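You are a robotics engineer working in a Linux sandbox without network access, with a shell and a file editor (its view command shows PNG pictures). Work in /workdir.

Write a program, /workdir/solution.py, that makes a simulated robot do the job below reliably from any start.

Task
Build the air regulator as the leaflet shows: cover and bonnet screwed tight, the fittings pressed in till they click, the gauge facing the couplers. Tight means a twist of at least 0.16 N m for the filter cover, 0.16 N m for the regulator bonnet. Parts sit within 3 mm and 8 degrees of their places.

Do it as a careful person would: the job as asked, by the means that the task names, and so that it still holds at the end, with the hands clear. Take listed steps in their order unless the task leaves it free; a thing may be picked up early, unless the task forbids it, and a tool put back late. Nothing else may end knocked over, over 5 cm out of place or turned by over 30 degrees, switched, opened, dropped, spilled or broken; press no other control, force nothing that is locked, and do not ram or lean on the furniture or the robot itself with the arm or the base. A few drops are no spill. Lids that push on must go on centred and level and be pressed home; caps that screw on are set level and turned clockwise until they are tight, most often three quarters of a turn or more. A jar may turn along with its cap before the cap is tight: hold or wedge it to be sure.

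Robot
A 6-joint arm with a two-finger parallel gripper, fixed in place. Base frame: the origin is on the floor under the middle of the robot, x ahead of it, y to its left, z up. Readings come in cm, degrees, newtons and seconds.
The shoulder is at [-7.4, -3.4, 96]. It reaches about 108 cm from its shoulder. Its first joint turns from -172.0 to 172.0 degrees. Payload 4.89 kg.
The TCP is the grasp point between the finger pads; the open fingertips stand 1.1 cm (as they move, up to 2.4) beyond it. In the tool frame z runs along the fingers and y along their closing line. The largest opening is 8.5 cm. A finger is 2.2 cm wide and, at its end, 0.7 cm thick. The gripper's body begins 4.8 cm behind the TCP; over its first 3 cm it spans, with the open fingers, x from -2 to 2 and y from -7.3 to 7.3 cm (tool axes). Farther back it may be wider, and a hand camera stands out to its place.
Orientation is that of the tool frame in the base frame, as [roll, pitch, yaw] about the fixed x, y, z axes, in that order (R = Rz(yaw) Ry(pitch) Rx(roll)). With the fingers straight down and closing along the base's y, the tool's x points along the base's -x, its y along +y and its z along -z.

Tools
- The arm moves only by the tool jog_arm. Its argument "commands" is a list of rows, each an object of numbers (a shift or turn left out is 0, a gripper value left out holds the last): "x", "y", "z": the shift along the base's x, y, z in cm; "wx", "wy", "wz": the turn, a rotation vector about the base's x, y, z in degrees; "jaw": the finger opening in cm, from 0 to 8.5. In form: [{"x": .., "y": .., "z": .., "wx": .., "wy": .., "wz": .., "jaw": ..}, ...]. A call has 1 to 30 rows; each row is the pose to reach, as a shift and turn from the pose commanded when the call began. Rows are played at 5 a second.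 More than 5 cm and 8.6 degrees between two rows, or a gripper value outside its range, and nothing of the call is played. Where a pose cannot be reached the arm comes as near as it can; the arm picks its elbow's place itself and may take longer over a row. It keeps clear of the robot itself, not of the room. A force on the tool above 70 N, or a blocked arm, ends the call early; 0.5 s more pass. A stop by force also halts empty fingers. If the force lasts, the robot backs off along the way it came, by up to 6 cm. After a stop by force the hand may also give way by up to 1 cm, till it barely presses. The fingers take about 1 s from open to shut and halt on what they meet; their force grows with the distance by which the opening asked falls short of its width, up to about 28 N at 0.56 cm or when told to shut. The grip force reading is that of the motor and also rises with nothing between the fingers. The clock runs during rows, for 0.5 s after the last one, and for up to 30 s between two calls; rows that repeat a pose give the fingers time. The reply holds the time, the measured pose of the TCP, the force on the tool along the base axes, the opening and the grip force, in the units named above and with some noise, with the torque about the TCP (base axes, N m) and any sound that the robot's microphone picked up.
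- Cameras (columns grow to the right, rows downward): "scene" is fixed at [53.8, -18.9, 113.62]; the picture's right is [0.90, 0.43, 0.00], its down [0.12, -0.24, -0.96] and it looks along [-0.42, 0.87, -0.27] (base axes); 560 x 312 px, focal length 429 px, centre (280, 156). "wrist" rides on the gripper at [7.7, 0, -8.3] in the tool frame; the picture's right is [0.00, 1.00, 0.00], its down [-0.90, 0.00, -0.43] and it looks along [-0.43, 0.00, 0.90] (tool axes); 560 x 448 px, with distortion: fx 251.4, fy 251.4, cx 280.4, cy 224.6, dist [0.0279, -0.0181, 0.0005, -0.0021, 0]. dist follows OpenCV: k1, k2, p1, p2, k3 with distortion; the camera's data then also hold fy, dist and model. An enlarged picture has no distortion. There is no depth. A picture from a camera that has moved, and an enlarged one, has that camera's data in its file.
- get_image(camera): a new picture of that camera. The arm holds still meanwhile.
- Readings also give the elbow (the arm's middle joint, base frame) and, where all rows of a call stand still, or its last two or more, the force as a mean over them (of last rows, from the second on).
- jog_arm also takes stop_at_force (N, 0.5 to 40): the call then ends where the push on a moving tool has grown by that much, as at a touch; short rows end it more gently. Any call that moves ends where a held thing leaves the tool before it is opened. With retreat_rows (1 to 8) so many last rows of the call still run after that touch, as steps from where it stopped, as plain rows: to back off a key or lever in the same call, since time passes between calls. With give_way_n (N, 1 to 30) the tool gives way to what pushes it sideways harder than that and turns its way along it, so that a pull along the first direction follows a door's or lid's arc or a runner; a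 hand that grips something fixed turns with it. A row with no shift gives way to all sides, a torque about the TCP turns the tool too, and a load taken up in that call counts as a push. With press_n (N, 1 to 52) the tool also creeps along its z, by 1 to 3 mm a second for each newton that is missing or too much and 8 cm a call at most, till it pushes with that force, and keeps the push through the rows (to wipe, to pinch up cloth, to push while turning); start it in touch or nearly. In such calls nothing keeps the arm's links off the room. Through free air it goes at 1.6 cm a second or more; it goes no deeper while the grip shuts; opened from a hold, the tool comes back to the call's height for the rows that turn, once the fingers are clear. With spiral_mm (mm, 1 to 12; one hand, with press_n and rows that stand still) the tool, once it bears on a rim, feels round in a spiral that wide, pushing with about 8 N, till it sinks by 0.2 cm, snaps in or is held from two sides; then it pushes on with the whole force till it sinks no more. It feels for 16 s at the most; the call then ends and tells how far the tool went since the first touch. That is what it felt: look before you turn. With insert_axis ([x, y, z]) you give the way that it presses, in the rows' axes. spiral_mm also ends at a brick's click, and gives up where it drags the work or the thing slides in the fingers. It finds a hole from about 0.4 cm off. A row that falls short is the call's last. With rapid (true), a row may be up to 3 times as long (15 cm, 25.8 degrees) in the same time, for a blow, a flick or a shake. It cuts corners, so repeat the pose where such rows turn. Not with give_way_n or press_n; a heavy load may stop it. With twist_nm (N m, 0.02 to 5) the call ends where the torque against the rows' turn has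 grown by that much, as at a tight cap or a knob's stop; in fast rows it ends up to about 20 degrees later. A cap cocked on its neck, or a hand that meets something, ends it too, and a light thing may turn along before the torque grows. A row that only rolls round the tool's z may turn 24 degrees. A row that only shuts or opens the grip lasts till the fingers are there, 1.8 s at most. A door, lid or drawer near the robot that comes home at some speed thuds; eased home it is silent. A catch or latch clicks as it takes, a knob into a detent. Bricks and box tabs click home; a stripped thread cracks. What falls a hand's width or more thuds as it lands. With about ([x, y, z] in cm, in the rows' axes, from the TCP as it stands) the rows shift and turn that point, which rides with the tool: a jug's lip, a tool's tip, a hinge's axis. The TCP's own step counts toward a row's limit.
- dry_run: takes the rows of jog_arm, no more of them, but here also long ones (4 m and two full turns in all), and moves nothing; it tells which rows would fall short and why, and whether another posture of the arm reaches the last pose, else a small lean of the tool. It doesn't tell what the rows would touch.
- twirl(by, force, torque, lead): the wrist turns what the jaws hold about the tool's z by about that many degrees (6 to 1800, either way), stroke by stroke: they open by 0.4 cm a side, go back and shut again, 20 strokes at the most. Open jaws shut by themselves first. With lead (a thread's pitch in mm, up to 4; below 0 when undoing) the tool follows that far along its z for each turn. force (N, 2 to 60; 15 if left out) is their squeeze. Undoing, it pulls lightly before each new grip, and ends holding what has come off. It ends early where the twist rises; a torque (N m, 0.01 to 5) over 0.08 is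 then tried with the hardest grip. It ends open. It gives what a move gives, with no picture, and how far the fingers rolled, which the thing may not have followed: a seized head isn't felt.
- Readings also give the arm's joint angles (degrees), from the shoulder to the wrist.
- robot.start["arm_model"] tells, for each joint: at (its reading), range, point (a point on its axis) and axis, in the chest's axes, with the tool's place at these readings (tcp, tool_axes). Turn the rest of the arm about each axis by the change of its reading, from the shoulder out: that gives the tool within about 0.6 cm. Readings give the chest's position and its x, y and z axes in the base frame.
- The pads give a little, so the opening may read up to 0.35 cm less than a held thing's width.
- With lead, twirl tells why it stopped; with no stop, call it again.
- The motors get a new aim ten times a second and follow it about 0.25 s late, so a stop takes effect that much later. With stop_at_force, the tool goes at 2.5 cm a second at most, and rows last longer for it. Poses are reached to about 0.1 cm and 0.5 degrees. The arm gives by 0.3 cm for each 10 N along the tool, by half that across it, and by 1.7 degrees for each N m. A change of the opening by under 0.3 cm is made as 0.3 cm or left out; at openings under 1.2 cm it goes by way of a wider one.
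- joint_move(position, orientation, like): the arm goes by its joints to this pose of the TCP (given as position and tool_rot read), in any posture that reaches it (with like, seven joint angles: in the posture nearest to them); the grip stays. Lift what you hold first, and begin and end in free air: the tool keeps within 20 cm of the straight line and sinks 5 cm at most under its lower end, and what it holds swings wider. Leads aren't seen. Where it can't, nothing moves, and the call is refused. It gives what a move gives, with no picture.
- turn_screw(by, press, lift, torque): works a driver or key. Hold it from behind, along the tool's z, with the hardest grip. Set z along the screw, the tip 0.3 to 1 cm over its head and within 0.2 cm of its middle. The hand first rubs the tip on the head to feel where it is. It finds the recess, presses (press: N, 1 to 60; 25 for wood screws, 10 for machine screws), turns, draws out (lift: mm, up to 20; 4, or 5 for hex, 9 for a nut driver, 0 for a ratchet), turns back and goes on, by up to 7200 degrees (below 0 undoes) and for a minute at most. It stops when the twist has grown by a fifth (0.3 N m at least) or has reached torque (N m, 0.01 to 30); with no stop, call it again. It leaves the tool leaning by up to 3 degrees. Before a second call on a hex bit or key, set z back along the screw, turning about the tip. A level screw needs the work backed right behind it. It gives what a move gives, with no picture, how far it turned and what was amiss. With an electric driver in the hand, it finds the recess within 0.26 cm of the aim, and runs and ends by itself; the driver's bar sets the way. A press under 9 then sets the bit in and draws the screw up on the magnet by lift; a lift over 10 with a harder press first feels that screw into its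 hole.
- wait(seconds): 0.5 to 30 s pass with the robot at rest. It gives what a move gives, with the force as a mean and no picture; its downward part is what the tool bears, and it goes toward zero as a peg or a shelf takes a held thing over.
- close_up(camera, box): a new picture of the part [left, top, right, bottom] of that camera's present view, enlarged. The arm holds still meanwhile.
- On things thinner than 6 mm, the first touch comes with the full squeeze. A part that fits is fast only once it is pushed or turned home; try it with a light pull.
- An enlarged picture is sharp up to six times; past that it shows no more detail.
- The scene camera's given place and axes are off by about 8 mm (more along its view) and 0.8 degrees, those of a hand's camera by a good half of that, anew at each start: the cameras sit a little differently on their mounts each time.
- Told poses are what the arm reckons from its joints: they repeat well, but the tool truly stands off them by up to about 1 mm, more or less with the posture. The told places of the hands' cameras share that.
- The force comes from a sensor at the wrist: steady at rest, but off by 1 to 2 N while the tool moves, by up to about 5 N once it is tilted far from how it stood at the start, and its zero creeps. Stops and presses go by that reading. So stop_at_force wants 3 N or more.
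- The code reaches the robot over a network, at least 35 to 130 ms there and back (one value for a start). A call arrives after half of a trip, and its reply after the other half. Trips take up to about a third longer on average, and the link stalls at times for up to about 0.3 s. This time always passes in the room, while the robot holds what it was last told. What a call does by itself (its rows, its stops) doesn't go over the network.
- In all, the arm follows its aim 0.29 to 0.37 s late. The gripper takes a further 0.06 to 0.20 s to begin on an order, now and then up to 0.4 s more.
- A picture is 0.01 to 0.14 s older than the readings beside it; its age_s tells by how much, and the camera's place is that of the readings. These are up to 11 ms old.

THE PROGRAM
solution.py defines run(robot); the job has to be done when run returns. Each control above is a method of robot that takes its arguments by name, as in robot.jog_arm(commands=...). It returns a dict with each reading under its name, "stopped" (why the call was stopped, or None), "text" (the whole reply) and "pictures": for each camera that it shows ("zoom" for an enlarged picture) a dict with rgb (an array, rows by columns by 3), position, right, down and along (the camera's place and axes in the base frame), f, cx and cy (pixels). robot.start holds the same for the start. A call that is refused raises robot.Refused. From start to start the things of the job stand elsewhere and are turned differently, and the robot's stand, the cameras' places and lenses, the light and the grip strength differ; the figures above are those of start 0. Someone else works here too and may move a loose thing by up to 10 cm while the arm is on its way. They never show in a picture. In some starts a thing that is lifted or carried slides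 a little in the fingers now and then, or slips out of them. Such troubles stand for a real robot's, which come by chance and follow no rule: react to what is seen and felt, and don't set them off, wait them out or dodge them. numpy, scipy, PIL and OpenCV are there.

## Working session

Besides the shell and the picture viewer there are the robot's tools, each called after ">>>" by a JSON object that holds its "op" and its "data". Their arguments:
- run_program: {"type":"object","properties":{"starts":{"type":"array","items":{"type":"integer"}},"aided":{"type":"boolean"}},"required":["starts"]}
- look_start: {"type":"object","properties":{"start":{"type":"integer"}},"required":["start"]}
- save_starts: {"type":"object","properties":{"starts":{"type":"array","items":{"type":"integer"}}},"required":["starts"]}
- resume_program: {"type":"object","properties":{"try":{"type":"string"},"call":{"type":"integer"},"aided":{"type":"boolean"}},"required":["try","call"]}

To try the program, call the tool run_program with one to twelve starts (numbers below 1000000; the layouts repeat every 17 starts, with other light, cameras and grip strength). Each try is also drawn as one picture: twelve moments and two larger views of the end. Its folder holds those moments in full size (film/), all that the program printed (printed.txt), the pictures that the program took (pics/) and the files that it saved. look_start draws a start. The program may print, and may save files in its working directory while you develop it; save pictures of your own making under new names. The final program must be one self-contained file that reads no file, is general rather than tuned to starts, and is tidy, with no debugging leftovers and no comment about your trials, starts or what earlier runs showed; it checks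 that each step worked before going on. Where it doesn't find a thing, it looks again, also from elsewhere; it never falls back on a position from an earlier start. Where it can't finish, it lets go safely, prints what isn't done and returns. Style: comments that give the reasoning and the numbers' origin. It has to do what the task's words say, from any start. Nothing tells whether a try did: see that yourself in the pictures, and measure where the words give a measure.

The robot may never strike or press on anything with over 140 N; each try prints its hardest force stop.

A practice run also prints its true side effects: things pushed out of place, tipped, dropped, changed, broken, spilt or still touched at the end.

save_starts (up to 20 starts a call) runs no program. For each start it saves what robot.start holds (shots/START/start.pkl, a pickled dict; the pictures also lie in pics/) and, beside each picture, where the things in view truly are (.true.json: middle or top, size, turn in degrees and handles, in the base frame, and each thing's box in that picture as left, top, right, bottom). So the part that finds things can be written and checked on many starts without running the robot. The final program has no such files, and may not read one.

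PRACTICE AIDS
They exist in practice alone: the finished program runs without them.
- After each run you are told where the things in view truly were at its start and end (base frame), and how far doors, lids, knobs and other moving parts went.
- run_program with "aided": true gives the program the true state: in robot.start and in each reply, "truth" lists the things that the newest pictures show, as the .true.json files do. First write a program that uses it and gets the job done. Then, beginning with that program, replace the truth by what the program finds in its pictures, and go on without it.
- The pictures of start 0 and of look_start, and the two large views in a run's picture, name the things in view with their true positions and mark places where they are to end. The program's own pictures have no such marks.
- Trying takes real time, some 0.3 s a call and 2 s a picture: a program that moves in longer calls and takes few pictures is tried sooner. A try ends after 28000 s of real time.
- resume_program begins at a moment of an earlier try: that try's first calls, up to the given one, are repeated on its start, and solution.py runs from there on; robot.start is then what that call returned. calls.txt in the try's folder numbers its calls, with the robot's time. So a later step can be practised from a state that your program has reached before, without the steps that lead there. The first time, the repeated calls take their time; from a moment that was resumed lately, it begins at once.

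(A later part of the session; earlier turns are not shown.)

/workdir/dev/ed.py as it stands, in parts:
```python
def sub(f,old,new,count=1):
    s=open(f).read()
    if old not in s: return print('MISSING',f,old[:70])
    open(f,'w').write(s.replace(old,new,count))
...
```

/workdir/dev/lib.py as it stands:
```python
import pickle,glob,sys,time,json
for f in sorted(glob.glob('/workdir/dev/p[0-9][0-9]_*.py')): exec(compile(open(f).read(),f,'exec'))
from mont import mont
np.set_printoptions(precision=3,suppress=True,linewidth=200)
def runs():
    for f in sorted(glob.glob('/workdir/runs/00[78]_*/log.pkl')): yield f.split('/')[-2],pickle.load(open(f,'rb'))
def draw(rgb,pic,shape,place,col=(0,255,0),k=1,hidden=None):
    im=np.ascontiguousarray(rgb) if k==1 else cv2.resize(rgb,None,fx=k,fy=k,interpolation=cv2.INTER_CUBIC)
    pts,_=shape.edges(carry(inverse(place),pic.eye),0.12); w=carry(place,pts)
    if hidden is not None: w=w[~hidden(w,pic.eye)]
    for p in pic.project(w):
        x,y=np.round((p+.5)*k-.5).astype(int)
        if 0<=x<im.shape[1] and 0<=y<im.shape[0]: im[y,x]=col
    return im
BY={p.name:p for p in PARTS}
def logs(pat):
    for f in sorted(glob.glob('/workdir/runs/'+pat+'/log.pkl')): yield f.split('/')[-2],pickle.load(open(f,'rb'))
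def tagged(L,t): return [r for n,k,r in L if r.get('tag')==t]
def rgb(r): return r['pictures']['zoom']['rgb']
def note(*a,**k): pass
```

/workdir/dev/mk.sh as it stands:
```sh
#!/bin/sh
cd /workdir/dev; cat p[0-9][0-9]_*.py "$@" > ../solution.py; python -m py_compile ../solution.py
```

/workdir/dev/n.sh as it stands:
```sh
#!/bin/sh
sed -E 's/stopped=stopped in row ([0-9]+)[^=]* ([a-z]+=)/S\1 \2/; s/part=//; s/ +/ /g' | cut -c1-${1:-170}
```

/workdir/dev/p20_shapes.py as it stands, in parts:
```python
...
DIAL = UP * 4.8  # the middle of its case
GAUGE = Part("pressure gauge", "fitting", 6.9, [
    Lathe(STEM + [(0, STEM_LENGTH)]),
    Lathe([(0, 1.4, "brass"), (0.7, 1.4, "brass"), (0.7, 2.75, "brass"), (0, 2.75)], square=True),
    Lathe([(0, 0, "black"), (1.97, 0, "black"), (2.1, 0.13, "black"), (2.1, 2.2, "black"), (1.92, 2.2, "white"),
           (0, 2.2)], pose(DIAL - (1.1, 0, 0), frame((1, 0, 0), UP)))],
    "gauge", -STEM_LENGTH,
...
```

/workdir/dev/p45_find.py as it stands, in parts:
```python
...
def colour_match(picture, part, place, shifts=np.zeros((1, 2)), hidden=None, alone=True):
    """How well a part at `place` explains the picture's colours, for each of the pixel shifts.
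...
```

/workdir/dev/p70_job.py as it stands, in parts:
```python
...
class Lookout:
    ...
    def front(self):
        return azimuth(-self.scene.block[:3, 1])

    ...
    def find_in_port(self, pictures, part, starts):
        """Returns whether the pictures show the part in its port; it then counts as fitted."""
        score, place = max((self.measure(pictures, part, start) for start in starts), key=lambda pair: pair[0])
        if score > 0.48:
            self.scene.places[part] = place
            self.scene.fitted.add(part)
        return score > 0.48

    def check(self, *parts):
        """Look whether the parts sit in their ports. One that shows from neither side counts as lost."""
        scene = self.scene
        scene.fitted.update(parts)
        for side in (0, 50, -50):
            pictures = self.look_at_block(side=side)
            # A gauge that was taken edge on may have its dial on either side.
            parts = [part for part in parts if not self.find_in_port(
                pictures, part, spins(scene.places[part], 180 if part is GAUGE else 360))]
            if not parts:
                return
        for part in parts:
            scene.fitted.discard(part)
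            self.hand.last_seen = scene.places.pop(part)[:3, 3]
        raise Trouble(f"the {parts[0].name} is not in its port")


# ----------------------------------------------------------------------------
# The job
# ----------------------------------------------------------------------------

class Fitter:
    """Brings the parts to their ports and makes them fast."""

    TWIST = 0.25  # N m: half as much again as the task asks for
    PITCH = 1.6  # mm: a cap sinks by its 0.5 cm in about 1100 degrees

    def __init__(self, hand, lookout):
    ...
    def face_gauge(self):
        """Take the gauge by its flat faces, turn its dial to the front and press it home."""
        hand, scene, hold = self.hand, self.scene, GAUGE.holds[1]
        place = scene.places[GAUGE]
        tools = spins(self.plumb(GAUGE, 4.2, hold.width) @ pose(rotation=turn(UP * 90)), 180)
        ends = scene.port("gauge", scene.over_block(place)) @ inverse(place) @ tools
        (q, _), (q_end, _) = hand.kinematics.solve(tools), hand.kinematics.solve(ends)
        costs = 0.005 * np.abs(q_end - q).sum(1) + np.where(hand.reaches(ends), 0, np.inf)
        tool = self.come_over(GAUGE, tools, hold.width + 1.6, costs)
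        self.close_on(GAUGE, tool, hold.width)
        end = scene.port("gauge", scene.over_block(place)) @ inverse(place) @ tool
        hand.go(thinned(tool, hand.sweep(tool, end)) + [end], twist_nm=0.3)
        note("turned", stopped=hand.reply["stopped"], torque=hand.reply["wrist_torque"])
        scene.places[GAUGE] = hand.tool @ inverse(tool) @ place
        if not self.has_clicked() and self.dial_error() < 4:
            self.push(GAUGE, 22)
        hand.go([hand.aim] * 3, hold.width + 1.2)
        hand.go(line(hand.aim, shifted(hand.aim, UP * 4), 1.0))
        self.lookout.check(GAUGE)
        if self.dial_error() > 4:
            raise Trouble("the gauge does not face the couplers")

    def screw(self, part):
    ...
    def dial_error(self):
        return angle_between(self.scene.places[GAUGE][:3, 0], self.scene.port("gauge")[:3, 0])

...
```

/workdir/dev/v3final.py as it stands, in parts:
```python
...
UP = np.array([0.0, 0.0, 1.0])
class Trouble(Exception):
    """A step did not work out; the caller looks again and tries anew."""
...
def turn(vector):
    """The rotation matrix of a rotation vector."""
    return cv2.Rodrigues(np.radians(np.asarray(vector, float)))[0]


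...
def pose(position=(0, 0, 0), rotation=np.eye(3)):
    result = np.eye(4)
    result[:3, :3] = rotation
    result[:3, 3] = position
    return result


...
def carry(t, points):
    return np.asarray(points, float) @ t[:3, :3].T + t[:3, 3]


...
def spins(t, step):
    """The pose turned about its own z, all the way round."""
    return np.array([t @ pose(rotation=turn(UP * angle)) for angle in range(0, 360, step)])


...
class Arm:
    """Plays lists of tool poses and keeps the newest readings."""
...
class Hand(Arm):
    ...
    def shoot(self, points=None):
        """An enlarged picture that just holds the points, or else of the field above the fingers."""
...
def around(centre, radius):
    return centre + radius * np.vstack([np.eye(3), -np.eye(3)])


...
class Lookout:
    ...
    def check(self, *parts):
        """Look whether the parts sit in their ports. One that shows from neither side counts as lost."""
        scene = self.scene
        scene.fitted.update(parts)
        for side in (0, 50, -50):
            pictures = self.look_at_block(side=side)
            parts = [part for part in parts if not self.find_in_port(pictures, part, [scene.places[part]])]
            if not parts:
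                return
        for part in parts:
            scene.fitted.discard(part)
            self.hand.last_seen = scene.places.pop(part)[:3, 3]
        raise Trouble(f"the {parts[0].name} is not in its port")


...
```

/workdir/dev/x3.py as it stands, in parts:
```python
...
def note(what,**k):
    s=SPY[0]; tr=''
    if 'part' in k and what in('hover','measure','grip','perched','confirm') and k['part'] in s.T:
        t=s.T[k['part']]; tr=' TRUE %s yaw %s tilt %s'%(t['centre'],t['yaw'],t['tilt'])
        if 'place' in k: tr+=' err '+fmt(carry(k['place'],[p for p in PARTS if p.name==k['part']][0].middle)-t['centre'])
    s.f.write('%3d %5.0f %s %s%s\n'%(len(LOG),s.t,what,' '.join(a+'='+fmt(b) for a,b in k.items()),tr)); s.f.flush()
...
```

```bash
cd /workdir/dev; cat ed.py; cat > /tmp/e.py <<'EOF'
from ed import *
sub('p70_job.py','''            # A gauge that was taken edge on may have its dial on either side.
            parts = [part for part in parts if not self.find_in_port(
                pictures, part, spins(scene.places[part], 180 if part is GAUGE else 360))]
''','''            parts = [part for part in parts if not self.find_in_port(pictures, part, [scene.places[part]])]
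''')
sub('p70_job.py','''        raise Trouble(f"the {parts[0].name} is not in its port")

''','''        raise Trouble(f"the {parts[0].name} is not in its port")

    def find_dial(self):
        """Look from the front whether the gauge shows its dial or its back; from above they are alike."""
        place = self.scene.places[GAUGE]
        dial = carry(place, DIAL)
        self.hand.face(dial, 24, [self.front() + k for k in (0, 20, -20)], (35, 25, 45, 15))
        picture = self.hand.shoot(around(dial, 5))
        note("dial", a=[round(float(colour_match(picture, GAUGE, spun, alone=False)[0]), 2) for spun in spins(place, 180)])
        self.scene.places[GAUGE] = max(spins(place, 180),
                                       key=lambda spun: colour_match(picture, GAUGE, spun, alone=False)[0])

''')
sub('p70_job.py','''        self.lookout.check(GAUGE)
        if self.dial_error() > 4:
''','''        self.lookout.check(GAUGE)
        self.lookout.find_dial()
        if self.dial_error() > 4:
''')
EOF
PYTHONPATH=. python /tmp/e.py; grep -n "def spins" -A6 p*.py; cat x7.py
cat > x8.py <<'EOF'

# fault injection: flipped dial belief; drops in transit
ONCE=set(); RNG=[None]; ARM=[None]
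_face=Fitter.face_gauge
def face(self):
    if 'flip' not in ONCE and RNG[0].random()<0.7:
        ONCE.add('flip'); note('INJECT flip'); self.scene.places[GAUGE]=self.scene.places[GAUGE]@pose(rotation=turn(UP*180))
    return _face(self)
Fitter.face_gauge=face
_take=Fitter.take; COUNT={}
def take(self,part,grasp):
    if RNG[0] is None: RNG[0]=np.random.default_rng(int(abs(self.scene.block[0,3])*1000))
    _take(self,part,grasp)
    n=COUNT.get(part,0)
    if n<(3 if part is GAUGE else 1) and RNG[0].random()<(0.9 if part is GAUGE else 0.35):
        COUNT[part]=n+1; ARM[0]=RNG[0].uniform(0.3,0.9)
Fitter.take=take
_play=Arm.play
def play(self,poses,jaw=None,**o):
    if ARM[0] and self.held is not None and len(poses)>5:
        k=max(2,int(len(poses)*ARM[0])); ARM[0]=None
        _play(self,poses[:k],jaw,**o); note('INJECT drop',part=self.held.name,tool=self.tool)
        _play(self,[self.aim]*3,min(8.5,self.width+1.2)); return 'left the tool'
    return _play(self,poses,jaw,**o)
Arm.play=play
EOF
./mk.sh x3.py x8.py
```

```text
def sub(f,old,new,count=1):
    s=open(f).read()
    if old not in s: return print('MISSING',f,old[:70])
    open(f,'w').write(s.replace(old,new,count))
def between(f,a,b,new):
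    s=open(f).read()
    if a not in s or (b and b not in s[s.index(a):]): return print('MISSING',f,a[:50],b)
    i=s.index(a); j=s.index(b,i) if b else len(s); open(f,'w').write(s[:i]+new+s[j:])
p10_arm.py:75:def spins(t, step):
p10_arm.py-76-    """The pose turned about its own z, all the way round."""
p10_arm.py-77-    return np.array([t @ pose(rotation=turn(UP * angle)) for angle in range(0, 360, step)])
p10_arm.py-78-
p10_arm.py-79-
p10_arm.py-80-def gap_between(a, b):
p10_arm.py-81-    """The distance and the angle between two poses."""


_direct=Planner.direct; STATES=[]
def direct(self,picks):
    h=self.hand; s=self.scene; r=_direct(self,picks)
    STATES.append(dict(call=len(LOG),part=self.part.name,aim=h.aim,gap=h.gap,jaw=h.jaw,stops=list(h.stops),block=s.block,table=s.table,
        surroundings=[(x.back,x.half) for x in s.surroundings],places={p.name:t for p,t in s.places.items()},fitted=[p.name for p in s.fitted],score=r[0]))
    pickle.dump(dict(states=STATES,start=h.robot.start),open('states.pkl','wb'))
    return r
Planner.direct=direct
```

>>> {"op": "run_program", "data": {"starts": [85,1,2,3,4,5], "aided": true}}

```text
start 85: the program ran to its end; ended at 1502 s after 584 calls; force stops 0; side effects: none; picture: runs/039_start85/film.png
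truly, at the start (base frame, cm): filter element middle [35.2, 72.1, 76.0], turned 110.0 degrees; valve plunger middle [32.9, 65.3, 76.5], turned 16.0 degrees; coil spring middle [41.6, 71.1, 75.5], turned -76.0 degrees; hose nipple middle [9.4, 70.8, 74.9], turned -164.0 degrees; red coupler middle [13.7, 76.9, 75.1], turned 119.0 degrees; yellow coupler middle [-0.3, 71.5, 75.1], turned 148.0 degrees; blue coupler middle [5.5, 58.8, 75.1], turned 26.0 degrees; safety valve middle [26.1, 73.7, 74.9], turned -106.0 degrees; pressure gauge middle [21.1, 48.5, 75.1], turned -109.0 degrees; filter cover middle [22.7, 87.4, 76.1], turned 0.0 degrees; regulator bonnet middle [47.1, 54.2, 75.9], turned -6.0 degrees; wooden stand middle [4.6, 78.8, 75.1], turned -45.0 degrees
truly, at the end (base frame, cm): hose nipple middle [13.9, 68.0, 77.9], turned 111.0 degrees; red coupler middle [16.8, 65.1, 78.0], turned 153.0 degrees; yellow coupler middle [19.7, 62.2, 78.0], turned -152.0 degrees; blue coupler middle [22.6, 59.3, 78.0], turned 14.0 degrees; safety valve middle [25.5, 56.4, 78.3], turned -15.0 degrees; pressure gauge middle [28.5, 60.8, 78.9], turned -45.0 degrees; filter cover middle [18.6, 70.7, 79.5], turned -2.0 degrees; regulator bonnet middle [23.5, 65.7, 80.0], turned -21.0 degrees; regulator block middle [21.9, 64.4, 75.9], turned -45.0 degrees; wooden stand middle [36.6, 46.3, 75.1], turned -42.0 degrees; leaflet middle [40.7, 91.4, 87.3], turned -45.0 degrees; wooden stand middle [4.6, 78.8, 75.1], turned -45.0 degrees
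92 Trouble: the valve plunger slipped out of the fingers
183 Trouble: the pressure gauge slipped out of the fingers
203 Trouble: the pressure gauge slipped out of the fingers
219 Trouble: the pressure gauge slipped out of the fingers
262 Trouble: the fingers missed the pressure gauge
268 Trouble: the pressure gauge is no longer where it was
330 Trouble: the gauge does not face the couplers
360 Trouble: the safety valve slipped out of the fingers
422 Trouble: the hose nipple slipped out of the fingers
437 Trouble: the hose nipple slipped out of the fingers
479 Trouble: the blue coupler slipped out of the fingers
584 The regulator is built.
cpu 464 calls 584

start 1: the program ran to its end; ended at 705 s after 229 calls; force stops 0; side effects: none; picture: runs/039_start1/film.png
truly, at the start (base frame, cm): filter element middle [44.8, 53.5, 76.0], turned 35.0 degrees; valve plunger middle [79.0, 7.5, 76.5], turned 119.0 degrees; coil spring middle [51.8, 4.2, 75.5], turned -79.0 degrees; hose nipple middle [64.3, 58.7, 74.9], turned -84.0 degrees; red coupler middle [74.1, 44.8, 75.1], turned 136.0 degrees; yellow coupler middle [71.1, 28.3, 75.1], turned -60.0 degrees; blue coupler middle [69.8, -4.6, 75.1], turned -92.0 degrees; safety valve middle [48.1, 10.8, 74.9], turned 153.0 degrees; pressure gauge middle [76.5, 17.3, 75.1], turned 111.0 degrees; filter cover middle [75.4, 36.5, 76.1], turned -116.0 degrees; regulator bonnet middle [45.7, -3.3, 75.9], turned 130.0 degrees; wooden stand middle [59.0, 2.5, 75.1], turned -90.0 degrees; regulator block middle [61.0, 25.0, 75.9], turned -90.0 degrees
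truly, at the end (base frame, cm): filter element middle [62.8, 31.7, 79.0], turned 12.0 degrees; valve plunger middle [79.0, 7.5, 76.5], turned 119.0 degrees; coil spring middle [51.8, 4.2, 75.5], turned -79.0 degrees; hose nipple middle [64.3, 58.7, 74.9], turned -84.0 degrees; red coupler middle [74.1, 44.8, 75.1], turned 136.0 degrees; yellow coupler middle [71.1, 28.3, 75.1], turned -60.0 degrees; blue coupler middle [69.8, -4.6, 75.1], turned -92.0 degrees; safety valve middle [48.1, 10.8, 74.9], turned 153.0 degrees; pressure gauge middle [76.5, 17.3, 75.1], turned 111.0 degrees; filter cover middle [75.4, 36.5, 76.1], turned -116.0 degrees; regulator bonnet middle [45.7, -3.3, 75.9], turned 130.0 degrees; regulator block middle [61.0, 25.0, 75.9], turned -90.0 degrees; wooden stand middle [59.0, 47.5, 75.1], turned -90.0 degrees; wooden stand middle [59.0, 2.5, 75.1], turned -90.0 degrees; leaflet middle [96.1, 21.0, 87.3], turned -95.0 degrees
40 Trouble: the filter element slipped out of the fingers
142 Trouble: the filter element is no longer where it was
148 Trouble: the filter element is no longer where it was
155 Trouble: the filter element is no longer where it was
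161 Trouble: the filter element is no longer where it was
168 Trouble: the filter element is no longer where it was
174 Trouble: the filter element is no longer where it was
181 Trouble: the filter element is no longer where it was
187 Trouble: the filter element is no longer where it was
194 Trouble: the filter element is no longer where it was
201 Trouble: the filter element is no longer where it was
208 Trouble: the filter element is no longer where it was
215 Trouble: the filter element is no longer where it was
222 Trouble: the filter element is no longer where it was
229 Trouble: the filter element is no longer where it was
229 Stopped: the filter element is no longer where it was
229 Not done: filter element, filter cover, valve plunger, coil spring, regulator bonnet, pressure gauge, safety valve, hose nipple, blue coupler, yellow coupler, red coupler
cpu 352 calls 229

start 2: the program ran to its end; ended at 1480 s after 607 calls; force stops 0; side effects: none; picture: runs/039_start2/film.png
truly, at the start (base frame, cm): filter element middle [64.9, 12.1, 76.0], turned -52.0 degrees; valve plunger middle [63.1, -14.3, 76.5], turned -80.0 degrees; coil spring middle [62.5, -5.3, 75.5], turned -115.0 degrees; hose nipple middle [71.9, 9.9, 74.9], turned 118.0 degrees; red coupler middle [55.1, 47.7, 75.1], turned -72.0 degrees; yellow coupler middle [42.2, 21.5, 75.1], turned 73.0 degrees; blue coupler middle [70.2, -0.5, 75.1], turned 86.0 degrees; safety valve middle [46.9, -1.8, 74.9], turned 44.0 degrees; pressure gauge middle [54.8, -27.3, 75.1], turned -88.0 degrees; filter cover middle [34.4, 32.3, 76.1], turned 146.0 degrees; regulator bonnet middle [72.3, -28.7, 75.9], turned -157.0 degrees; regulator block middle [56.0, 10.0, 75.9],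 turned -90.0 degrees; leaflet middle [88.6, -1.4, 87.3], turned -92.0 degrees; wooden stand middle [54.0, 32.5, 75.1], turned -90.0 degrees; wooden stand middle [54.0, -12.5, 75.1], turned -90.0 degrees
truly, at the end (base frame, cm): hose nipple middle [52.8, 18.3, 77.9], turned -113.0 degrees; red coupler middle [52.8, 14.2, 78.0], turned 156.0 degrees; yellow coupler middle [52.8, 10.1, 78.0], turned -97.0 degrees; blue coupler middle [52.8, 6.0, 78.0], turned 175.0 degrees; safety valve middle [52.9, 1.9, 78.3], turned -96.0 degrees; pressure gauge middle [58.1, 2.9, 78.9], turned -90.0 degrees; filter cover middle [58.0, 16.9, 79.5], turned 145.0 degrees; regulator bonnet middle [58.0, 9.9, 80.0], turned -153.0 degrees; wooden stand middle [53.9, -12.5, 75.1], turned -89.0 degrees; regulator block middle [55.9, 10.1, 75.9], turned -90.0 degrees; leaflet middle [88.6, -1.4, 87.3], turned -92.0 degrees; wooden stand middle [54.0, 32.5, 75.1], turned -90.0 degrees
61 Trouble: the filter cover slipped out of the fingers
125 Trouble: the valve plunger slipped out of the fingers
166 Trouble: the coil spring slipped out of the fingers
218 Trouble: the pressure gauge slipped out of the fingers
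251 Trouble: the pressure gauge slipped out of the fingers
284 Trouble: the pressure gauge slipped out of the fingers
325 Trouble: the pressure gauge is not in its port
367 Trouble: the gauge does not face the couplers
397 Trouble: the safety valve slipped out of the fingers
467 Trouble: the blue coupler slipped out of the fingers
510 Trouble: the yellow coupler slipped out of the fingers
607 The regulator is built.
cpu 334 calls 607

start 3: the program ran to its end; ended at 1342 s after 537 calls; force stops 0; side effects: none; picture: runs/039_start3/film.png
truly, at the start (base frame, cm): filter element middle [28.1, 97.2, 76.0], turned -69.0 degrees; valve plunger middle [36.6, 45.0, 76.5], turned -98.0 degrees; coil spring middle [37.8, 77.4, 75.5], turned 7.0 degrees; hose nipple middle [10.7, 66.1, 74.9], turned 21.0 degrees; red coupler middle [20.3, 89.1, 75.1], turned -117.0 degrees; yellow coupler middle [42.7, 63.6, 75.1], turned -116.0 degrees; blue coupler middle [49.6, 66.1, 75.1], turned 88.0 degrees; safety valve middle [66.5, 50.5, 74.9], turned -24.0 degrees; pressure gauge middle [53.6, 48.1, 75.1], turned 90.0 degrees; filter cover middle [29.5, 78.7, 76.1], turned 49.0 degrees; regulator bonnet middle [47.2, 56.3, 75.9], turned -20.0 degrees
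truly, at the end (base frame, cm): hose nipple middle [21.0, 68.3, 77.9], turned 119.0 degrees; red coupler middle [23.8, 65.3, 78.0], turned 5.0 degrees; yellow coupler middle [26.7, 62.4, 78.0], turned -167.0 degrees; blue coupler middle [29.5, 59.4, 78.0], turned -159.0 degrees; safety valve middle [32.4, 56.5, 78.3], turned 35.0 degrees; pressure gauge middle [35.4, 60.8, 78.9], turned -46.0 degrees; filter cover middle [25.7, 70.9, 79.5], turned 1.0 degrees; regulator bonnet middle [30.6, 65.8, 80.0], turned -33.0 degrees; regulator block middle [28.9, 64.5, 75.9], turned -46.0 degrees; wooden stand middle [43.6, 46.9, 75.1], turned -45.0 degrees; leaflet middle [55.1, 81.1, 87.3], turned -45.0 degrees; wooden stand middle [11.7, 78.8, 75.1], turned -45.0 degrees
168 Trouble: the pressure gauge slipped out of the fingers
200 Trouble: the pressure gauge slipped out of the fingers
217 Trouble: the fingers met something on the way to the pressure gauge
280 Trouble: the pressure gauge slipped out of the fingers
348 Trouble: the safety valve slipped out of the fingers
394 Trouble: the hose nipple slipped out of the fingers
503 Trouble: the red coupler slipped out of the fingers
537 The regulator is built.
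cpu 344 calls 537

start 4: the program ran to its end; ended at 1184 s after 489 calls; force stops 0; side effects: none; picture: runs/039_start4/film.png
truly, at the start (base frame, cm): filter element middle [13.2, 95.1, 76.0], turned 8.0 degrees; valve plunger middle [28.6, 43.6, 76.5], turned 22.0 degrees; coil spring middle [50.7, 37.0, 75.5], turned -111.0 degrees; hose nipple middle [22.8, 90.6, 74.9], turned 29.0 degrees; red coupler middle [35.4, 80.5, 75.1], turned -172.0 degrees; yellow coupler middle [18.5, 84.2, 75.1], turned -137.0 degrees; blue coupler middle [48.5, 63.0, 75.1], turned -72.0 degrees; safety valve middle [38.3, 69.9, 74.9], turned 128.0 degrees; pressure gauge middle [41.7, 28.4, 75.1], turned 171.0 degrees; filter cover middle [6.1, 68.5, 76.1], turned 141.0 degrees; regulator bonnet middle [25.5, 34.7, 75.9], turned -50.0 degrees; regulator block middle [29.0, 64.3, 75.9], turned -45.0 degrees; wooden stand middle [43.5, 47.0, 75.1], turned -45.0 degrees; wooden stand middle [11.7, 78.8, 75.1], turned -45.0 degrees
truly, at the end (base frame, cm): hose nipple middle [20.9, 68.0, 77.9], turned 126.0 degrees; red coupler middle [23.7, 65.0, 78.0], turned 84.0 degrees; yellow coupler middle [26.5, 62.0, 78.0], turned -175.0 degrees; blue coupler middle [29.3, 59.0, 78.0], turned -34.0 degrees; safety valve middle [32.1, 56.0, 78.3], turned -36.0 degrees; pressure gauge middle [35.3, 60.3, 78.9], turned -47.0 degrees; filter cover middle [25.7, 70.5, 79.5], turned 150.0 degrees; regulator bonnet middle [30.5, 65.4, 80.0], turned -153.0 degrees; wooden stand middle [43.5, 47.0, 75.1], turned -45.0 degrees; regulator block middle [28.8, 64.1, 75.9], turned -47.0 degrees; leaflet middle [50.0, 89.7, 87.3], turned -40.0 degrees; wooden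 stand middle [11.7, 78.8, 75.1], turned -45.0 degrees
107 Trouble: the coil spring is no longer where it was
180 Trouble: the pressure gauge slipped out of the fingers
196 Trouble: the pressure gauge slipped out of the fingers
243 Trouble: the pressure gauge slipped out of the fingers
369 Trouble: the blue coupler slipped out of the fingers
454 Trouble: the red coupler slipped out of the fingers
489 The regulator is built.
cpu 233 calls 489

start 5: the program ran to its end; ended at 1165 s after 497 calls; force stops 0; side effects: none; picture: runs/039_start5/film.png
truly, at the start (base frame, cm): filter element middle [37.8, 42.7, 76.0], turned 30.0 degrees; valve plunger middle [40.1, 64.9, 76.5], turned 163.0 degrees; coil spring middle [60.8, 25.7, 75.5], turned -32.0 degrees; hose nipple middle [40.1, 84.2, 75.0], turned -38.0 degrees; red coupler middle [8.2, 72.5, 75.1], turned 89.0 degrees; yellow coupler middle [27.5, 48.3, 75.1], turned -101.0 degrees; blue coupler middle [59.0, 44.2, 75.1], turned -35.0 degrees; safety valve middle [42.6, 35.4, 74.9], turned -173.0 degrees; pressure gauge middle [57.9, 53.1, 75.1], turned -140.0 degrees; filter cover middle [32.0, 75.3, 76.1], turned 50.0 degrees; regulator bonnet middle [50.0, 63.9, 75.9], turned 141.0 degrees; wooden stand middle [22.3, 68.2, 75.1], turned -45.0 degrees; regulator block middle [39.6, 53.7, 75.9], turned -45.0 degrees
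truly, at the end (base frame, cm): hose nipple middle [31.5, 58.6, 77.9], turned 70.0 degrees; red coupler middle [33.8, 55.2, 78.0], turned 155.0 degrees; yellow coupler middle [36.1, 51.8, 78.0], turned -161.0 degrees; blue coupler middle [38.4, 48.4, 78.0], turned -52.0 degrees; safety valve middle [40.7, 45.0, 78.3], turned -54.0 degrees; pressure gauge middle [44.5, 48.8, 78.9], turned -56.0 degrees; filter cover middle [36.6, 60.3, 79.5], turned 154.0 degrees; regulator bonnet middle [40.5, 54.6, 80.0], turned -107.0 degrees; wooden stand middle [54.1, 36.4, 75.1], turned -45.0 degrees; regulator block middle [38.7, 53.5, 75.9], turned -56.0 degrees; leaflet middle [58.2, 82.0, 87.3], turned -52.0 degrees; wooden stand middle [22.3, 68.2, 75.1], turned -45.0 degrees
59 Trouble: the filter cover slipped out of the fingers
144 Trouble: the coil spring slipped out of the fingers
233 Trouble: the pressure gauge slipped out of the fingers
253 Trouble: the pressure gauge slipped out of the fingers
274 Trouble: the gauge does not face the couplers
346 Trouble: the fingers missed the hose nipple
409 Trouble: the blue coupler slipped out of the fingers
497 The regulator is built.
cpu 188 calls 497
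```

```bash
cd /workdir/dev; sed -n 1,60p ../runs/039_start1/notes.txt | ./n.sh 220; grep -h dial ../runs/039_*/notes.txt; cat e16.py
```

```text
 32 61 confirm filter element score=0.81 q=0.69 place=@[44.74, 53.46, 73.94] z[0.0, 0.0, 1.0] TRUE [44.8, 53.5, 76.0] yaw 35.0 tilt 0 err [-0.06, -0.04, -0.06]
 32 61 plan filter element picks=1722 score=3.37 lean=0 bite=2.28 place=@[44.74, 53.46, 73.94] z[0.0, 0.0, 1.0]
 34 66 hover filter element score=0.78 distance=0.05 angle=0.00 place=@[44.77, 53.5, 73.94] z[0.0, 0.0, 1.0] TRUE [44.8, 53.5, 76.0] yaw 35.0 tilt 0 err [-0.03, -0.0, -0.06]
 37 73 closed gap=2.40 width=2.40 force=[-0.2, -0.6, 0.3]
 39 76 INJECT drop filter element tool=@[63.1, 31.83, 84.75] z[-0.01, 0.0, -1.0]
 40 77 ** Trouble: the filter element slipped out of the fingers 
 48 89 block q=0.63 found=True shift=[-0.03, 0.0, 0.0] turn=0.05
 48 89 measure filter element q=0.69 score=0.78 off=[0.29, 0.14, 0.26] tilt=10.76 yaw=-0.45 TRUE [62.8, 31.7, 79.0] yaw 12.0 tilt 10
 48 89 perched filter element score=0.50 place=@[63.32, 18.74, 79.01] z[-0.47, -0.25, 0.85] TRUE [62.8, 31.7, 79.0] yaw 12.0 tilt 10 err [-0.42, -13.46, 1.7]
 72 142 perched filter element score=0.58 place=@[87.13, 16.31, 81.75] z[0.03, 0.2, -0.98] TRUE [62.8, 31.7, 79.0] yaw 12.0 tilt 10 err [24.38, -14.99, 0.79]
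 76 160 confirm filter element score=0.55 q=0.32 place=@[87.1, 15.57, 81.62] z[0.02, 0.3, -0.95] TRUE [62.8, 31.7, 79.0] yaw 12.0 tilt 10 err [24.34, -15.52, 0.72]
 76 160 perched filter element score=0.53 place=@[87.09, 15.52, 81.01] z[0.0, 0.04, -1.0] TRUE [62.8, 31.7, 79.0] yaw 12.0 tilt 10 err [24.29, -16.1, 0.01]
 76 160 plan filter element picks=13 score=-inf lean=None bite=None place=@[87.1, 15.57, 81.62] z[0.02, 0.3, -0.95]
 76 160 detour score=-inf width=None lean=None
 76 160 shove move=[-3.95, 4.52, 0.0] tool=@[87.11, 16.36, 83.84] z[0.0, 0.0, -1.0]
 79 190 shoved force=[0.4, 0.0, -0.2] stopped=None tool=@[83.08, 20.82, 83.82] z[-0.0, -0.0, -1.0]
 92 214 block q=0.62 found=True shift=[-0.0, 0.01, 0.0] turn=0.02
 92 214 measure filter element q=0.49 score=0.63 off=[0.53, 0.36, 0.31] tilt=4.15 yaw=0.01 TRUE [62.8, 31.7, 79.0] yaw 12.0 tilt 10
 92 214 perched filter element score=0.51 place=@[63.83, 18.83, 78.08] z[-0.47, -0.18, 0.86] TRUE [62.8, 31.7, 79.0] yaw 12.0 tilt 10 err [0.08, -13.23, 0.81]
116 265 perched filter element score=0.57 place=@[88.16, 17.24, 78.49] z[-0.48, -0.31, 0.82] TRUE [62.8, 31.7, 79.0] yaw 12.0 tilt 10 err [24.4, -15.09, 1.14]
120 282 confirm filter element score=0.55 q=0.32 place=@[88.4, 17.15, 78.57] z[-0.37, -0.41, 0.83] TRUE [62.8, 31.7, 79.0] yaw 12.0 tilt 10 err [24.85, -15.36, 1.24]
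120 282 perched filter element score=0.55 place=@[86.98, 14.72, 79.45] z[0.08, 0.87, -0.48] TRUE [62.8, 31.7, 79.0] yaw 12.0 tilt 10 err [24.34, -15.23, -0.51]
120 282 plan filter element picks=0 score=-inf lean=None bite=None place=@[88.4, 17.15, 78.57] z[-0.37, -0.41, 0.83]
120 282 detour score=-inf width=None lean=None
120 282 shove move=[-4.05, -4.43, 0.0] tool=@[87.62, 16.07, 84.42] z[0.0, 0.0, -1.0]
123 313 shoved force=[0.5, 0.5, -0.4] stopped=None tool=@[83.59, 11.66, 84.45] z[-0.0, -0.0, -1.0]
136 337 block q=0.63 found=True shift=[0.01, -0.02, 0.0] turn=0.00
136 337 measure filter element q=0.52 score=0.65 off=[0.52, 0.34, 0.3] tilt=4.56 yaw=0.00 TRUE [62.8, 31.7, 79.0] yaw 12.0 tilt 10
136 337 perched filter element score=0.60 place=@[64.17, 33.24, 77.56] z[-0.43, -0.4, 0.81] TRUE [62.8, 31.7, 79.0] yaw 12.0 tilt 10 err [0.52, 0.73, 0.18]
140 352 confirm filter element score=0.54 q=0.30 place=@[64.67, 33.37, 77.6] z[-0.51, -0.41, 0.75] TRUE [62.8, 31.7, 79.0] yaw 12.0 tilt 10 err [0.84, 0.85, 0.11]
140 352 perched filter element score=0.53 place=@[64.74, 34.37, 76.66] z[-0.01, -0.71, 0.71] TRUE [62.8, 31.7, 79.0] yaw 12.0 tilt 10 err [1.93, 1.25, -0.92]
140 352 plan filter element picks=517 score=3.30 lean=5 bite=2.28 place=@[64.67, 33.37, 77.6] z[-0.51, -0.41, 0.75]
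142 370 hover filter element score=0.31 distance=0.04 angle=2.14 place=@[64.68, 33.41, 77.6] z[-0.5, -0.43, 0.75] TRUE [62.8, 31.7, 79.0] yaw 12.0 tilt 10 err [0.89, 0.86, 0.11]
142 370 ** Trouble: the filter element is no longer where it was 
146 379 confirm filter element score=0.55 q=0.33 place=@[65.02, 33.2, 77.94] z[-0.59, -0.39, 0.71] TRUE [62.8, 31.7, 79.0] yaw 12.0 tilt 10 err [1.05, 0.73, 0.36]
146 379 perched filter element score=0.53 place=@[64.78, 25.75, 78.18] z[-0.0, 1.0, -0.0] TRUE [62.8, 31.7, 79.0] yaw 12.0 tilt 10 err [1.98, -3.95, -0.83]
146 379 plan filter element picks=632 score=3.28 lean=5 bite=2.43 place=@[65.02, 33.2, 77.94] z[-0.59, -0.39, 0.71]
148 399 hover filter element score=0.30 distance=0.12 angle=2.73 place=@[64.87, 33.3, 77.94] z[-0.57, -0.41, 0.71] TRUE [62.8, 31.7, 79.0] yaw 12.0 tilt 10 err [0.94, 0.78, 0.36]
148 399 ** Trouble: the filter element is no longer where it was 
153 408 confirm filter element score=0.54 q=0.31 place=@[65.02, 33.19, 77.99] z[-0.58, -0.38, 0.71] TRUE [62.8, 31.7, 79.0] yaw 12.0 tilt 10 err [1.05, 0.72, 0.41]
153 408 perched filter element score=0.51 place=@[60.71, 28.8, 80.25] z[0.0, 0.88, 0.47] TRUE [62.8, 31.7, 79.0] yaw 12.0 tilt 10 err [-2.09, -1.14, 2.19]
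153 408 plan filter element picks=530 score=3.28 lean=-5 bite=2.28 place=@[65.02, 33.19, 77.99] z[-0.58, -0.38, 0.71]
155 423 hover filter element score=0.29 distance=0.28 angle=4.36 place=@[64.68, 33.29, 77.99] z[-0.55, -0.43, 0.71] TRUE [62.8, 31.7, 79.0] yaw 12.0 tilt 10 err [0.78, 0.73, 0.41]
155 423 ** Trouble: the filter element is no longer where it was 
159 427 confirm filter element score=0.54 q=0.32 place=@[65.03, 33.18, 78.03] z[-0.59, -0.38, 0.71] TRUE [62.8, 31.7, 79.0] yaw 12.0 tilt 10 err [1.06, 0.71, 0.45]
159 427 perched filter element score=0.50 place=@[56.8, 34.01, 76.46] z[0.4, -0.43, 0.81] TRUE [62.8, 31.7, 79.0] yaw 12.0 tilt 10 err [-5.2, 1.44, -0.92]
159 427 plan filter element picks=530 score=3.28 lean=-5 bite=2.43 place=@[65.03, 33.18, 78.03] z[-0.59, -0.38, 0.71]
161 443 hover filter element score=0.31 distance=0.28 angle=4.65 place=@[64.68, 33.28, 78.03] z[-0.55, -0.43, 0.71] TRUE [62.8, 31.7, 79.0] yaw 12.0 tilt 10 err [0.77, 0.72, 0.45]
161 443 ** Trouble: the filter element is no longer where it was 
166 448 confirm filter element score=0.54 q=0.32 place=@[65.05, 33.16, 78.04] z[-0.59, -0.38, 0.71] TRUE [62.8, 31.7, 79.0] yaw 12.0 tilt 10 err [1.07, 0.7, 0.46]
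166 448 perched filter element score=0.50 place=@[58.33, 32.15, 79.93] z[0.48, -0.41, 0.77] TRUE [62.8, 31.7, 79.0] yaw 12.0 tilt 10 err [-3.51, -0.37, 2.47]
166 448 plan filter element picks=430 score=3.30 lean=35 bite=2.28 place=@[65.05, 33.16, 78.04] z[-0.59, -0.38, 0.71]
168 468 hover filter element score=0.37 distance=0.28 angle=4.14 place=@[64.88, 32.91, 78.04] z[-0.62, -0.34, 0.71] TRUE [62.8, 31.7, 79.0] yaw 12.0 tilt 10 err [0.84, 0.54, 0.46]
168 468 ** Trouble: the filter element is no longer where it was 
172 476 confirm filter element score=0.55 q=0.33 place=@[65.03, 33.16, 78.05] z[-0.59, -0.38, 0.71] TRUE [62.8, 31.7, 79.0] yaw 12.0 tilt 10 err [1.06, 0.7, 0.48]
172 476 perched filter element score=0.52 place=@[60.55, 29.22, 79.49] z[-0.0, 0.88, 0.47] TRUE [62.8, 31.7, 79.0] yaw 12.0 tilt 10 err [-2.26, -0.72, 1.43]
172 476 plan filter element picks=430 score=3.30 lean=35 bite=2.28 place=@[65.03, 33.16, 78.05] z[-0.59, -0.38, 0.71]
174 498 hover filter element score=0.38 distance=0.35 angle=4.60 place=@[64.81, 32.85, 78.05] z[-0.62, -0.33, 0.71] TRUE [62.8, 31.7, 79.0] yaw 12.0 tilt 10 err [0.78, 0.48, 0.48]
174 498 ** Trouble: the filter element is no longer where it was 
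179 507 confirm filter element score=0.54 q=0.32 place=@[65.03, 33.17, 78.0] z[-0.59, -0.38, 0.71] TRUE [62.8, 31.7, 79.0] yaw 12.0 tilt 10 err [1.05, 0.71, 0.42]
367  1012 dial a=[0.48, 0.92]
385  1049 dial a=[0.81, 0.56]
336   965 dial a=[0.82, 0.58]
286   787 dial a=[0.76, 0.62]
274   749 dial a=[0.47, 0.92]
292   785 dial a=[0.81, 0.57]
330  1031 dial a=[0.49, 0.94]
348  1067 dial a=[0.76, 0.61]
from lib import *
d=pickle.load(open('/workdir/runs/%s/log2.pkl'%sys.argv[1],'rb'))
ims=[d['log'][int(i)-1][2]['pictures']['zoom']['rgb'] for i in sys.argv[2:]]
h=min(i.shape[0] for i in ims)
im=np.hstack([cv2.resize(i,(int(i.shape[1]*420/i.shape[0]),420)) for i in ims])
cv2.imwrite('/tmp/a.png',im[...,::-1])
```

```bash
cd /workdir/dev; awk '$1>=225 && $1<=312' ../runs/039_start5/notes.txt | ./n.sh 200; grep " block " ../runs/039_start5/notes.txt | awk -F'turn=' '$2>0.8' | cut -c1-150
```

```text
225 622 confirm pressure gauge score=0.84 q=0.59 place=@[60.09, 50.41, 75.01] z[-0.64, 0.77, 0.0] TRUE [57.9, 53.1, 75.1] yaw -140.0 tilt 90 err [-0.01, -0.03, -0.09]
225 622 plan pressure gauge picks=485 score=3.00 lean=45 bite=1.94 place=@[60.09, 50.41, 75.01] z[-0.64, 0.77, 0.0]
227 630 hover pressure gauge score=0.82 distance=0.02 angle=0.13 place=@[60.1, 50.43, 75.01] z[-0.64, 0.77, 0.0] TRUE [57.9, 53.1, 75.1] yaw -140.0 tilt 90 err [-0.0, -0.01, -0.09]
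230 636 closed gap=4.19 width=4.20 force=[-0.6, -2.0, -0.5]
232 639 INJECT drop pressure gauge tool=@[49.97, 50.63, 85.12] z[-0.3, -0.06, -0.95]
233 641 ** Trouble: the pressure gauge slipped out of the fingers 
241 653 block q=0.71 found=True shift=[-0.01, -0.01, 0.0] turn=0.01
241 653 measure pressure gauge q=0.13 score=0.16 off=[-0.09, -0.14, -0.05] tilt=0.20 yaw=-3.99 TRUE [51.6, 64.7, 75.6] yaw -163.0 tilt 69
241 653 measure pressure gauge q=0.11 score=0.21 off=[-0.2, 0.26, -0.6] tilt=2.44 yaw=38.71 TRUE [51.6, 64.7, 75.6] yaw -163.0 tilt 69
241 653 measure pressure gauge q=0.10 score=0.15 off=[-0.07, 0.06, -0.9] tilt=1.40 yaw=61.62 TRUE [51.6, 64.7, 75.6] yaw -163.0 tilt 69
241 653 measure pressure gauge q=0.16 score=0.11 off=[-0.07, 0.06, -0.33] tilt=0.60 yaw=99.35 TRUE [51.6, 64.7, 75.6] yaw -163.0 tilt 69
241 653 measure pressure gauge q=0.13 score=0.10 off=[-0.02, -0.1, -0.54] tilt=0.51 yaw=112.00 TRUE [51.6, 64.7, 75.6] yaw -163.0 tilt 69
241 653 measure pressure gauge q=0.13 score=0.09 off=[-0.21, 0.01, -0.59] tilt=0.26 yaw=159.42 TRUE [51.6, 64.7, 75.6] yaw -163.0 tilt 69
241 653 measure pressure gauge q=0.13 score=0.09 off=[-0.34, -0.03, -0.48] tilt=0.55 yaw=-173.18 TRUE [51.6, 64.7, 75.6] yaw -163.0 tilt 69
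241 653 measure pressure gauge q=0.09 score=0.07 off=[0.04, -0.06, -0.72] tilt=1.76 yaw=-157.35 TRUE [51.6, 64.7, 75.6] yaw -163.0 tilt 69
241 653 measure pressure gauge q=0.11 score=0.09 off=[-0.08, 0.13, -0.88] tilt=0.70 yaw=-121.34 TRUE [51.6, 64.7, 75.6] yaw -163.0 tilt 69
241 653 measure pressure gauge q=0.16 score=0.11 off=[-0.11, 0.04, -0.41] tilt=0.52 yaw=-80.30 TRUE [51.6, 64.7, 75.6] yaw -163.0 tilt 69
241 653 measure pressure gauge q=0.13 score=0.09 off=[-0.07, -0.15, -0.36] tilt=3.98 yaw=-61.41 TRUE [51.6, 64.7, 75.6] yaw -163.0 tilt 69
241 653 measure pressure gauge q=0.12 score=0.17 off=[-0.26, 0.0, -0.8] tilt=1.46 yaw=-21.49 TRUE [51.6, 64.7, 75.6] yaw -163.0 tilt 69
241 653 perched pressure gauge score=0.73 place=@[54.23, 65.48, 78.59] z[-0.8, -0.24, -0.55] TRUE [51.6, 64.7, 75.6] yaw -163.0 tilt 69 err [-0.13, -0.06, 1.09]
245 683 confirm pressure gauge score=0.84 q=0.63 place=@[54.69, 65.57, 74.31] z[-0.89, -0.27, 0.35] TRUE [51.6, 64.7, 75.6] yaw -163.0 tilt 69 err [0.01, -0.07, -0.07]
245 683 plan pressure gauge picks=234 score=3.23 lean=30 bite=2.45 place=@[54.69, 65.57, 74.31] z[-0.89, -0.27, 0.35]
247 693 hover pressure gauge score=0.75 distance=0.03 angle=0.15 place=@[54.7, 65.59, 74.31] z[-0.89, -0.27, 0.35] TRUE [51.6, 64.7, 75.6] yaw -163.0 tilt 69 err [0.01, -0.05, -0.07]
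250 699 closed gap=2.21 width=2.20 force=[-3.5, -1.2, 1.1]
252 703 INJECT drop pressure gauge tool=@[45.26, 48.62, 86.02] z[-0.62, 0.06, -0.78]
253 704 ** Trouble: the pressure gauge slipped out of the fingers 
261 718 block q=0.68 found=True shift=[0.0, 0.0, 0.0] turn=0.07
261 718 measure pressure gauge q=0.22 score=0.41 off=[0.08, 0.04, -0.95] tilt=1.37 yaw=6.37 TRUE [44.5, 48.7, 79.0] yaw -177.0 tilt 0
261 718 measure pressure gauge q=0.48 score=0.59 off=[-0.03, 0.01, -1.3] tilt=0.67 yaw=57.10 TRUE [44.5, 48.7, 79.0] yaw -177.0 tilt 0
261 718 measure pressure gauge q=0.65 score=0.70 off=[-0.02, 0.0, -1.31] tilt=0.64 yaw=59.13 TRUE [44.5, 48.7, 79.0] yaw -177.0 tilt 0
261 718 measure pressure gauge q=0.65 score=0.70 off=[-0.02, 0.0, -1.31] tilt=0.65 yaw=59.13 TRUE [44.5, 48.7, 79.0] yaw -177.0 tilt 0
261 718 measure pressure gauge q=0.19 score=0.42 off=[0.03, 0.08, -1.08] tilt=3.66 yaw=111.17 TRUE [44.5, 48.7, 79.0] yaw -177.0 tilt 0
261 718 measure pressure gauge q=0.16 score=0.39 off=[0.13, -0.04, -1.69] tilt=3.57 yaw=150.10 TRUE [44.5, 48.7, 79.0] yaw -177.0 tilt 0
261 718 measure pressure gauge q=0.23 score=0.44 off=[-0.07, 0.01, -1.06] tilt=0.44 yaw=-169.14 TRUE [44.5, 48.7, 79.0] yaw -177.0 tilt 0
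261 718 measure pressure gauge q=0.18 score=0.43 off=[0.14, -0.02, -0.96] tilt=0.08 yaw=-146.95 TRUE [44.5, 48.7, 79.0] yaw -177.0 tilt 0
261 718 measure pressure gauge q=0.61 score=0.75 off=[-0.02, 0.0, -1.34] tilt=0.62 yaw=-120.89 TRUE [44.5, 48.7, 79.0] yaw -177.0 tilt 0
261 718 measure pressure gauge q=0.61 score=0.75 off=[-0.02, 0.0, -1.34] tilt=0.62 yaw=-120.90 TRUE [44.5, 48.7, 79.0] yaw -177.0 tilt 0
261 718 measure pressure gauge q=0.20 score=0.45 off=[-0.1, -0.06, -1.45] tilt=2.01 yaw=-66.53 TRUE [44.5, 48.7, 79.0] yaw -177.0 tilt 0
261 718 measure pressure gauge q=0.17 score=0.36 off=[0.13, 0.07, -1.5] tilt=0.74 yaw=-23.80 TRUE [44.5, 48.7, 79.0] yaw -177.0 tilt 0
261 718 INJECT flip 
264 730 closed gap=2.21 width=2.20 force=[0.0, 0.5, 0.3]
265 733 turned stopped=None torque=[-0.05, -0.05, -0.03]
272 746 block q=0.74 found=True shift=[0.02, -0.0, 0.0] turn=0.03
272 746 measure pressure gauge q=0.59 score=0.65 off=[-0.07, -0.01, -1.43] tilt=0.41 yaw=0.26 TRUE [44.5, 48.8, 78.8] yaw 124.0 tilt 0
274 749 dial a=[0.47, 0.92]
274 749 ** Trouble: the gauge does not face the couplers 
278 753 block q=0.67 found=True shift=[0.0, -0.01, 0.0] turn=0.18
278 753 measure pressure gauge q=0.55 score=0.70 off=[-0.09, -0.04, -1.44] tilt=0.61 yaw=-179.61 TRUE [44.5, 48.8, 78.8] yaw 124.0 tilt 0
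281 762 closed gap=2.21 width=2.20 force=[0.1, 0.5, 0.3]
283 770 turned stopped=None torque=[-0.03, -0.01, -0.05]
284 773 HEARD sound=snap
290 782 block q=0.65 found=True shift=[0.0, 0.01, 0.0] turn=0.10
290 782 measure pressure gauge q=0.62 score=0.74 off=[-0.05, -0.01, -1.38] tilt=0.74 yaw=-0.25 TRUE [44.5, 48.8, 78.9] yaw -56.0 tilt 0
292 785 dial a=[0.81, 0.57]
292 785 ** Fitted: pressure gauge 
296 790 confirm safety valve score=0.87 q=0.73 place=@[43.1, 38.24, 75.01] z[-0.18, -0.98, -0.06] TRUE [42.6, 35.4, 74.9] yaw -173.0 tilt 94 err [-0.02, -0.01, -0.07]
296 790 plan safety valve picks=152 score=2.79 lean=-15 bite=2.11 place=@[43.1, 38.24, 75.01] z[-0.18, -0.98, -0.06]
298 793 hover safety valve score=0.83 distance=0.01 angle=0.07 place=@[43.1, 38.25, 75.01] z[-0.18, -0.98, -0.06] TRUE [42.6, 35.4, 74.9] yaw -173.0 tilt 94 err [-0.02, -0.0, -0.07]
301 800 closed gap=1.55 width=1.60 force=[-0.9, 0.6, 1.2]
304 806 block q=0.53 found=True shift=[-0.09, -0.03, 0.0] turn=1.23
305 806 grip safety valve q=0.88 n=121 TRUE [40.7, 44.9, 83.8] yaw -55.0 tilt 0
305 806 slid tip=[-0.01, 0.01, 0.01] angle=0.00
307 811 lowered safety valve S16 height=-0.24 force=[1.4, 2.1, 4.2]
308 813 firmer stopped= height=-0.81 force=[0.0, 2.1, 11.0]
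309 814 firmer stopped= height=-0.87 force=[-0.2, 1.9, 14.5]
110   316 block q=0.29 found=False shift=[-0.64, 0.11, 0.0] turn=1.43
110   316 block q=0.65 found=True shift=[-0.73, -0.33, 0.0] turn=6.35
221   617 block q=0.72 found=True shift=[-0.16, 0.15, 0.0] turn=4.49
304   806 block q=0.53 found=True shift=[-0.09, -0.03, 0.0] turn=1.23
316   826 block q=0.76 found=True shift=[0.07, 0.02, 0.0] turn=0.97
383   958 block q=0.61 found=True shift=[0.18, 0.27, 0.0] turn=1.75
393   974 block q=0.79 found=True shift=[-0.19, -0.27, 0.0] turn=1.77
```

```bash
cd /workdir/dev; awk '$1>=56 && $1<=112' ../runs/039_start5/notes.txt | grep -v "measure" | ./n.sh 200;  awk '$1>=195 && $1<=222' ../runs/039_start5/notes.txt | ./n.sh 200; python e16.py 039_start1 46 48 140 142
```

```text
 56 105 closed gap=4.19 width=4.20 force=[2.7, 0.5, 0.0]
 58 107 INJECT drop filter cover tool=@[32.89, 70.61, 84.15] z[-0.06, -0.55, -0.83]
 59 109 ** Trouble: the filter cover slipped out of the fingers 
 67 124 confirm filter cover score=0.85 q=0.59 place=@[33.6, 65.37, 76.01] z[-0.68, -0.73, 0.0] TRUE [31.8, 63.5, 76.1] yaw -43.0 tilt 90 err [-0.01, -0.06, -0.09]
 67 124 plan filter cover picks=36 score=-inf lean=None bite=None place=@[33.6, 65.37, 76.01] z[-0.68, -0.73, 0.0]
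 67 124 detour score=3.18 width=5.30 lean=0
 69 146 hover filter cover score=0.65 distance=0.09 angle=0.21 place=@[33.68, 65.35, 76.01] z[-0.68, -0.73, 0.0] TRUE [31.8, 63.5, 76.1] yaw -43.0 tilt 90 err [0.07, -0.09, -0.09]
 72 152 closed gap=5.28 width=5.30 force=[0.2, 0.1, 1.2]
 82 169 confirm filter cover score=0.83 q=0.55 place=@[12.61, 62.65, 76.01] z[-0.5, -0.87, 0.0] TRUE [11.3, 60.4, 76.1] yaw -30.0 tilt 90 err [-0.02, -0.04, -0.09]
 82 169 plan filter cover picks=698 score=3.13 lean=45 bite=3.06 place=@[12.61, 62.65, 76.01] z[-0.5, -0.87, 0.0]
 84 177 hover filter cover score=0.67 distance=0.03 angle=0.08 place=@[12.64, 62.66, 76.01] z[-0.5, -0.87, 0.0] TRUE [11.3, 60.4, 76.1] yaw -30.0 tilt 90 err [0.01, -0.04, -0.09]
 87 184 closed gap=4.16 width=4.20 force=[-3.0, 0.0, 3.6]
 90 190 block q=0.68 found=True shift=[0.06, -0.01, 0.0] turn=0.16
 91 190 grip filter cover q=0.95 n=137 TRUE [36.2, 60.0, 85.5] yaw 157.0 tilt 0
 91 190 slid tip=[-0.04, -0.0, 0.04] angle=0.00
 94 200 lowered filter cover S2 height=0.45 force=[-3.5, -0.9, 3.1]
100 208 block q=0.64 found=True shift=[-0.07, -0.0, 0.0] turn=0.21
103 216 closed gap=4.16 width=4.20 force=[2.7, -0.3, 0.6]
104 259 twirl rolled=600.00 stopped=None force=[0.1, -0.1, -0.3] gap=6.17
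105 310 twirl rolled=471.00 stopped=the twist at the wrist rose to the torque asked for force=[0.2, -0.3, 0.3] gap=6.17
110 316 block q=0.29 found=False shift=[-0.64, 0.11, 0.0] turn=1.43
110 316 block q=0.65 found=True shift=[-0.73, -0.33, 0.0] turn=6.35
110 316 ** Fitted: filter cover 
195 479 hover regulator bonnet score=0.72 distance=0.01 angle=0.01 place=@[52.5, 61.82, 75.81] z[-0.78, 0.63, 0.0] TRUE [50.0, 63.9, 75.9] yaw 141.0 tilt 90 err [0.01, -0.07, -0.09]
198 485 closed gap=3.80 width=3.80 force=[-1.0, -1.3, -0.2]
201 490 block q=0.78 found=True shift=[-0.0, 0.05, 0.0] turn=0.02
202 490 grip regulator bonnet q=0.94 n=243 TRUE [40.6, 54.5, 86.2] yaw -52.0 tilt 1
202 490 slid tip=[-0.01, -0.0, 0.02] angle=0.00
205 499 lowered regulator bonnet S3 height=0.66 force=[1.9, 2.6, 2.5]
211 508 block q=0.69 found=True shift=[-0.03, -0.05, 0.0] turn=0.06
211 508 measure regulator bonnet q=0.72 score=0.82 off=[-0.02, -0.02, 0.37] tilt=0.12 yaw=-90.20 TRUE [40.6, 54.6, 80.5] yaw -52.0 tilt 0
214 516 closed gap=3.80 width=3.80 force=[0.0, 0.7, 0.2]
215 559 twirl rolled=600.00 stopped=None force=[0.2, 0.1, -0.1] gap=5.64
216 611 twirl rolled=523.00 stopped=the twist at the wrist rose to the torque asked for force=[-0.1, 0.2, -0.4] gap=5.54
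221 617 block q=0.72 found=True shift=[-0.16, 0.15, 0.0] turn=4.49
221 617 measure regulator bonnet q=0.72 score=0.82 off=[-0.01, -0.0, -0.04] tilt=0.14 yaw=-90.20 TRUE [40.5, 54.5, 80.0] yaw -107.0 tilt 0
221 617 ** Fitted: regulator bonnet 
```

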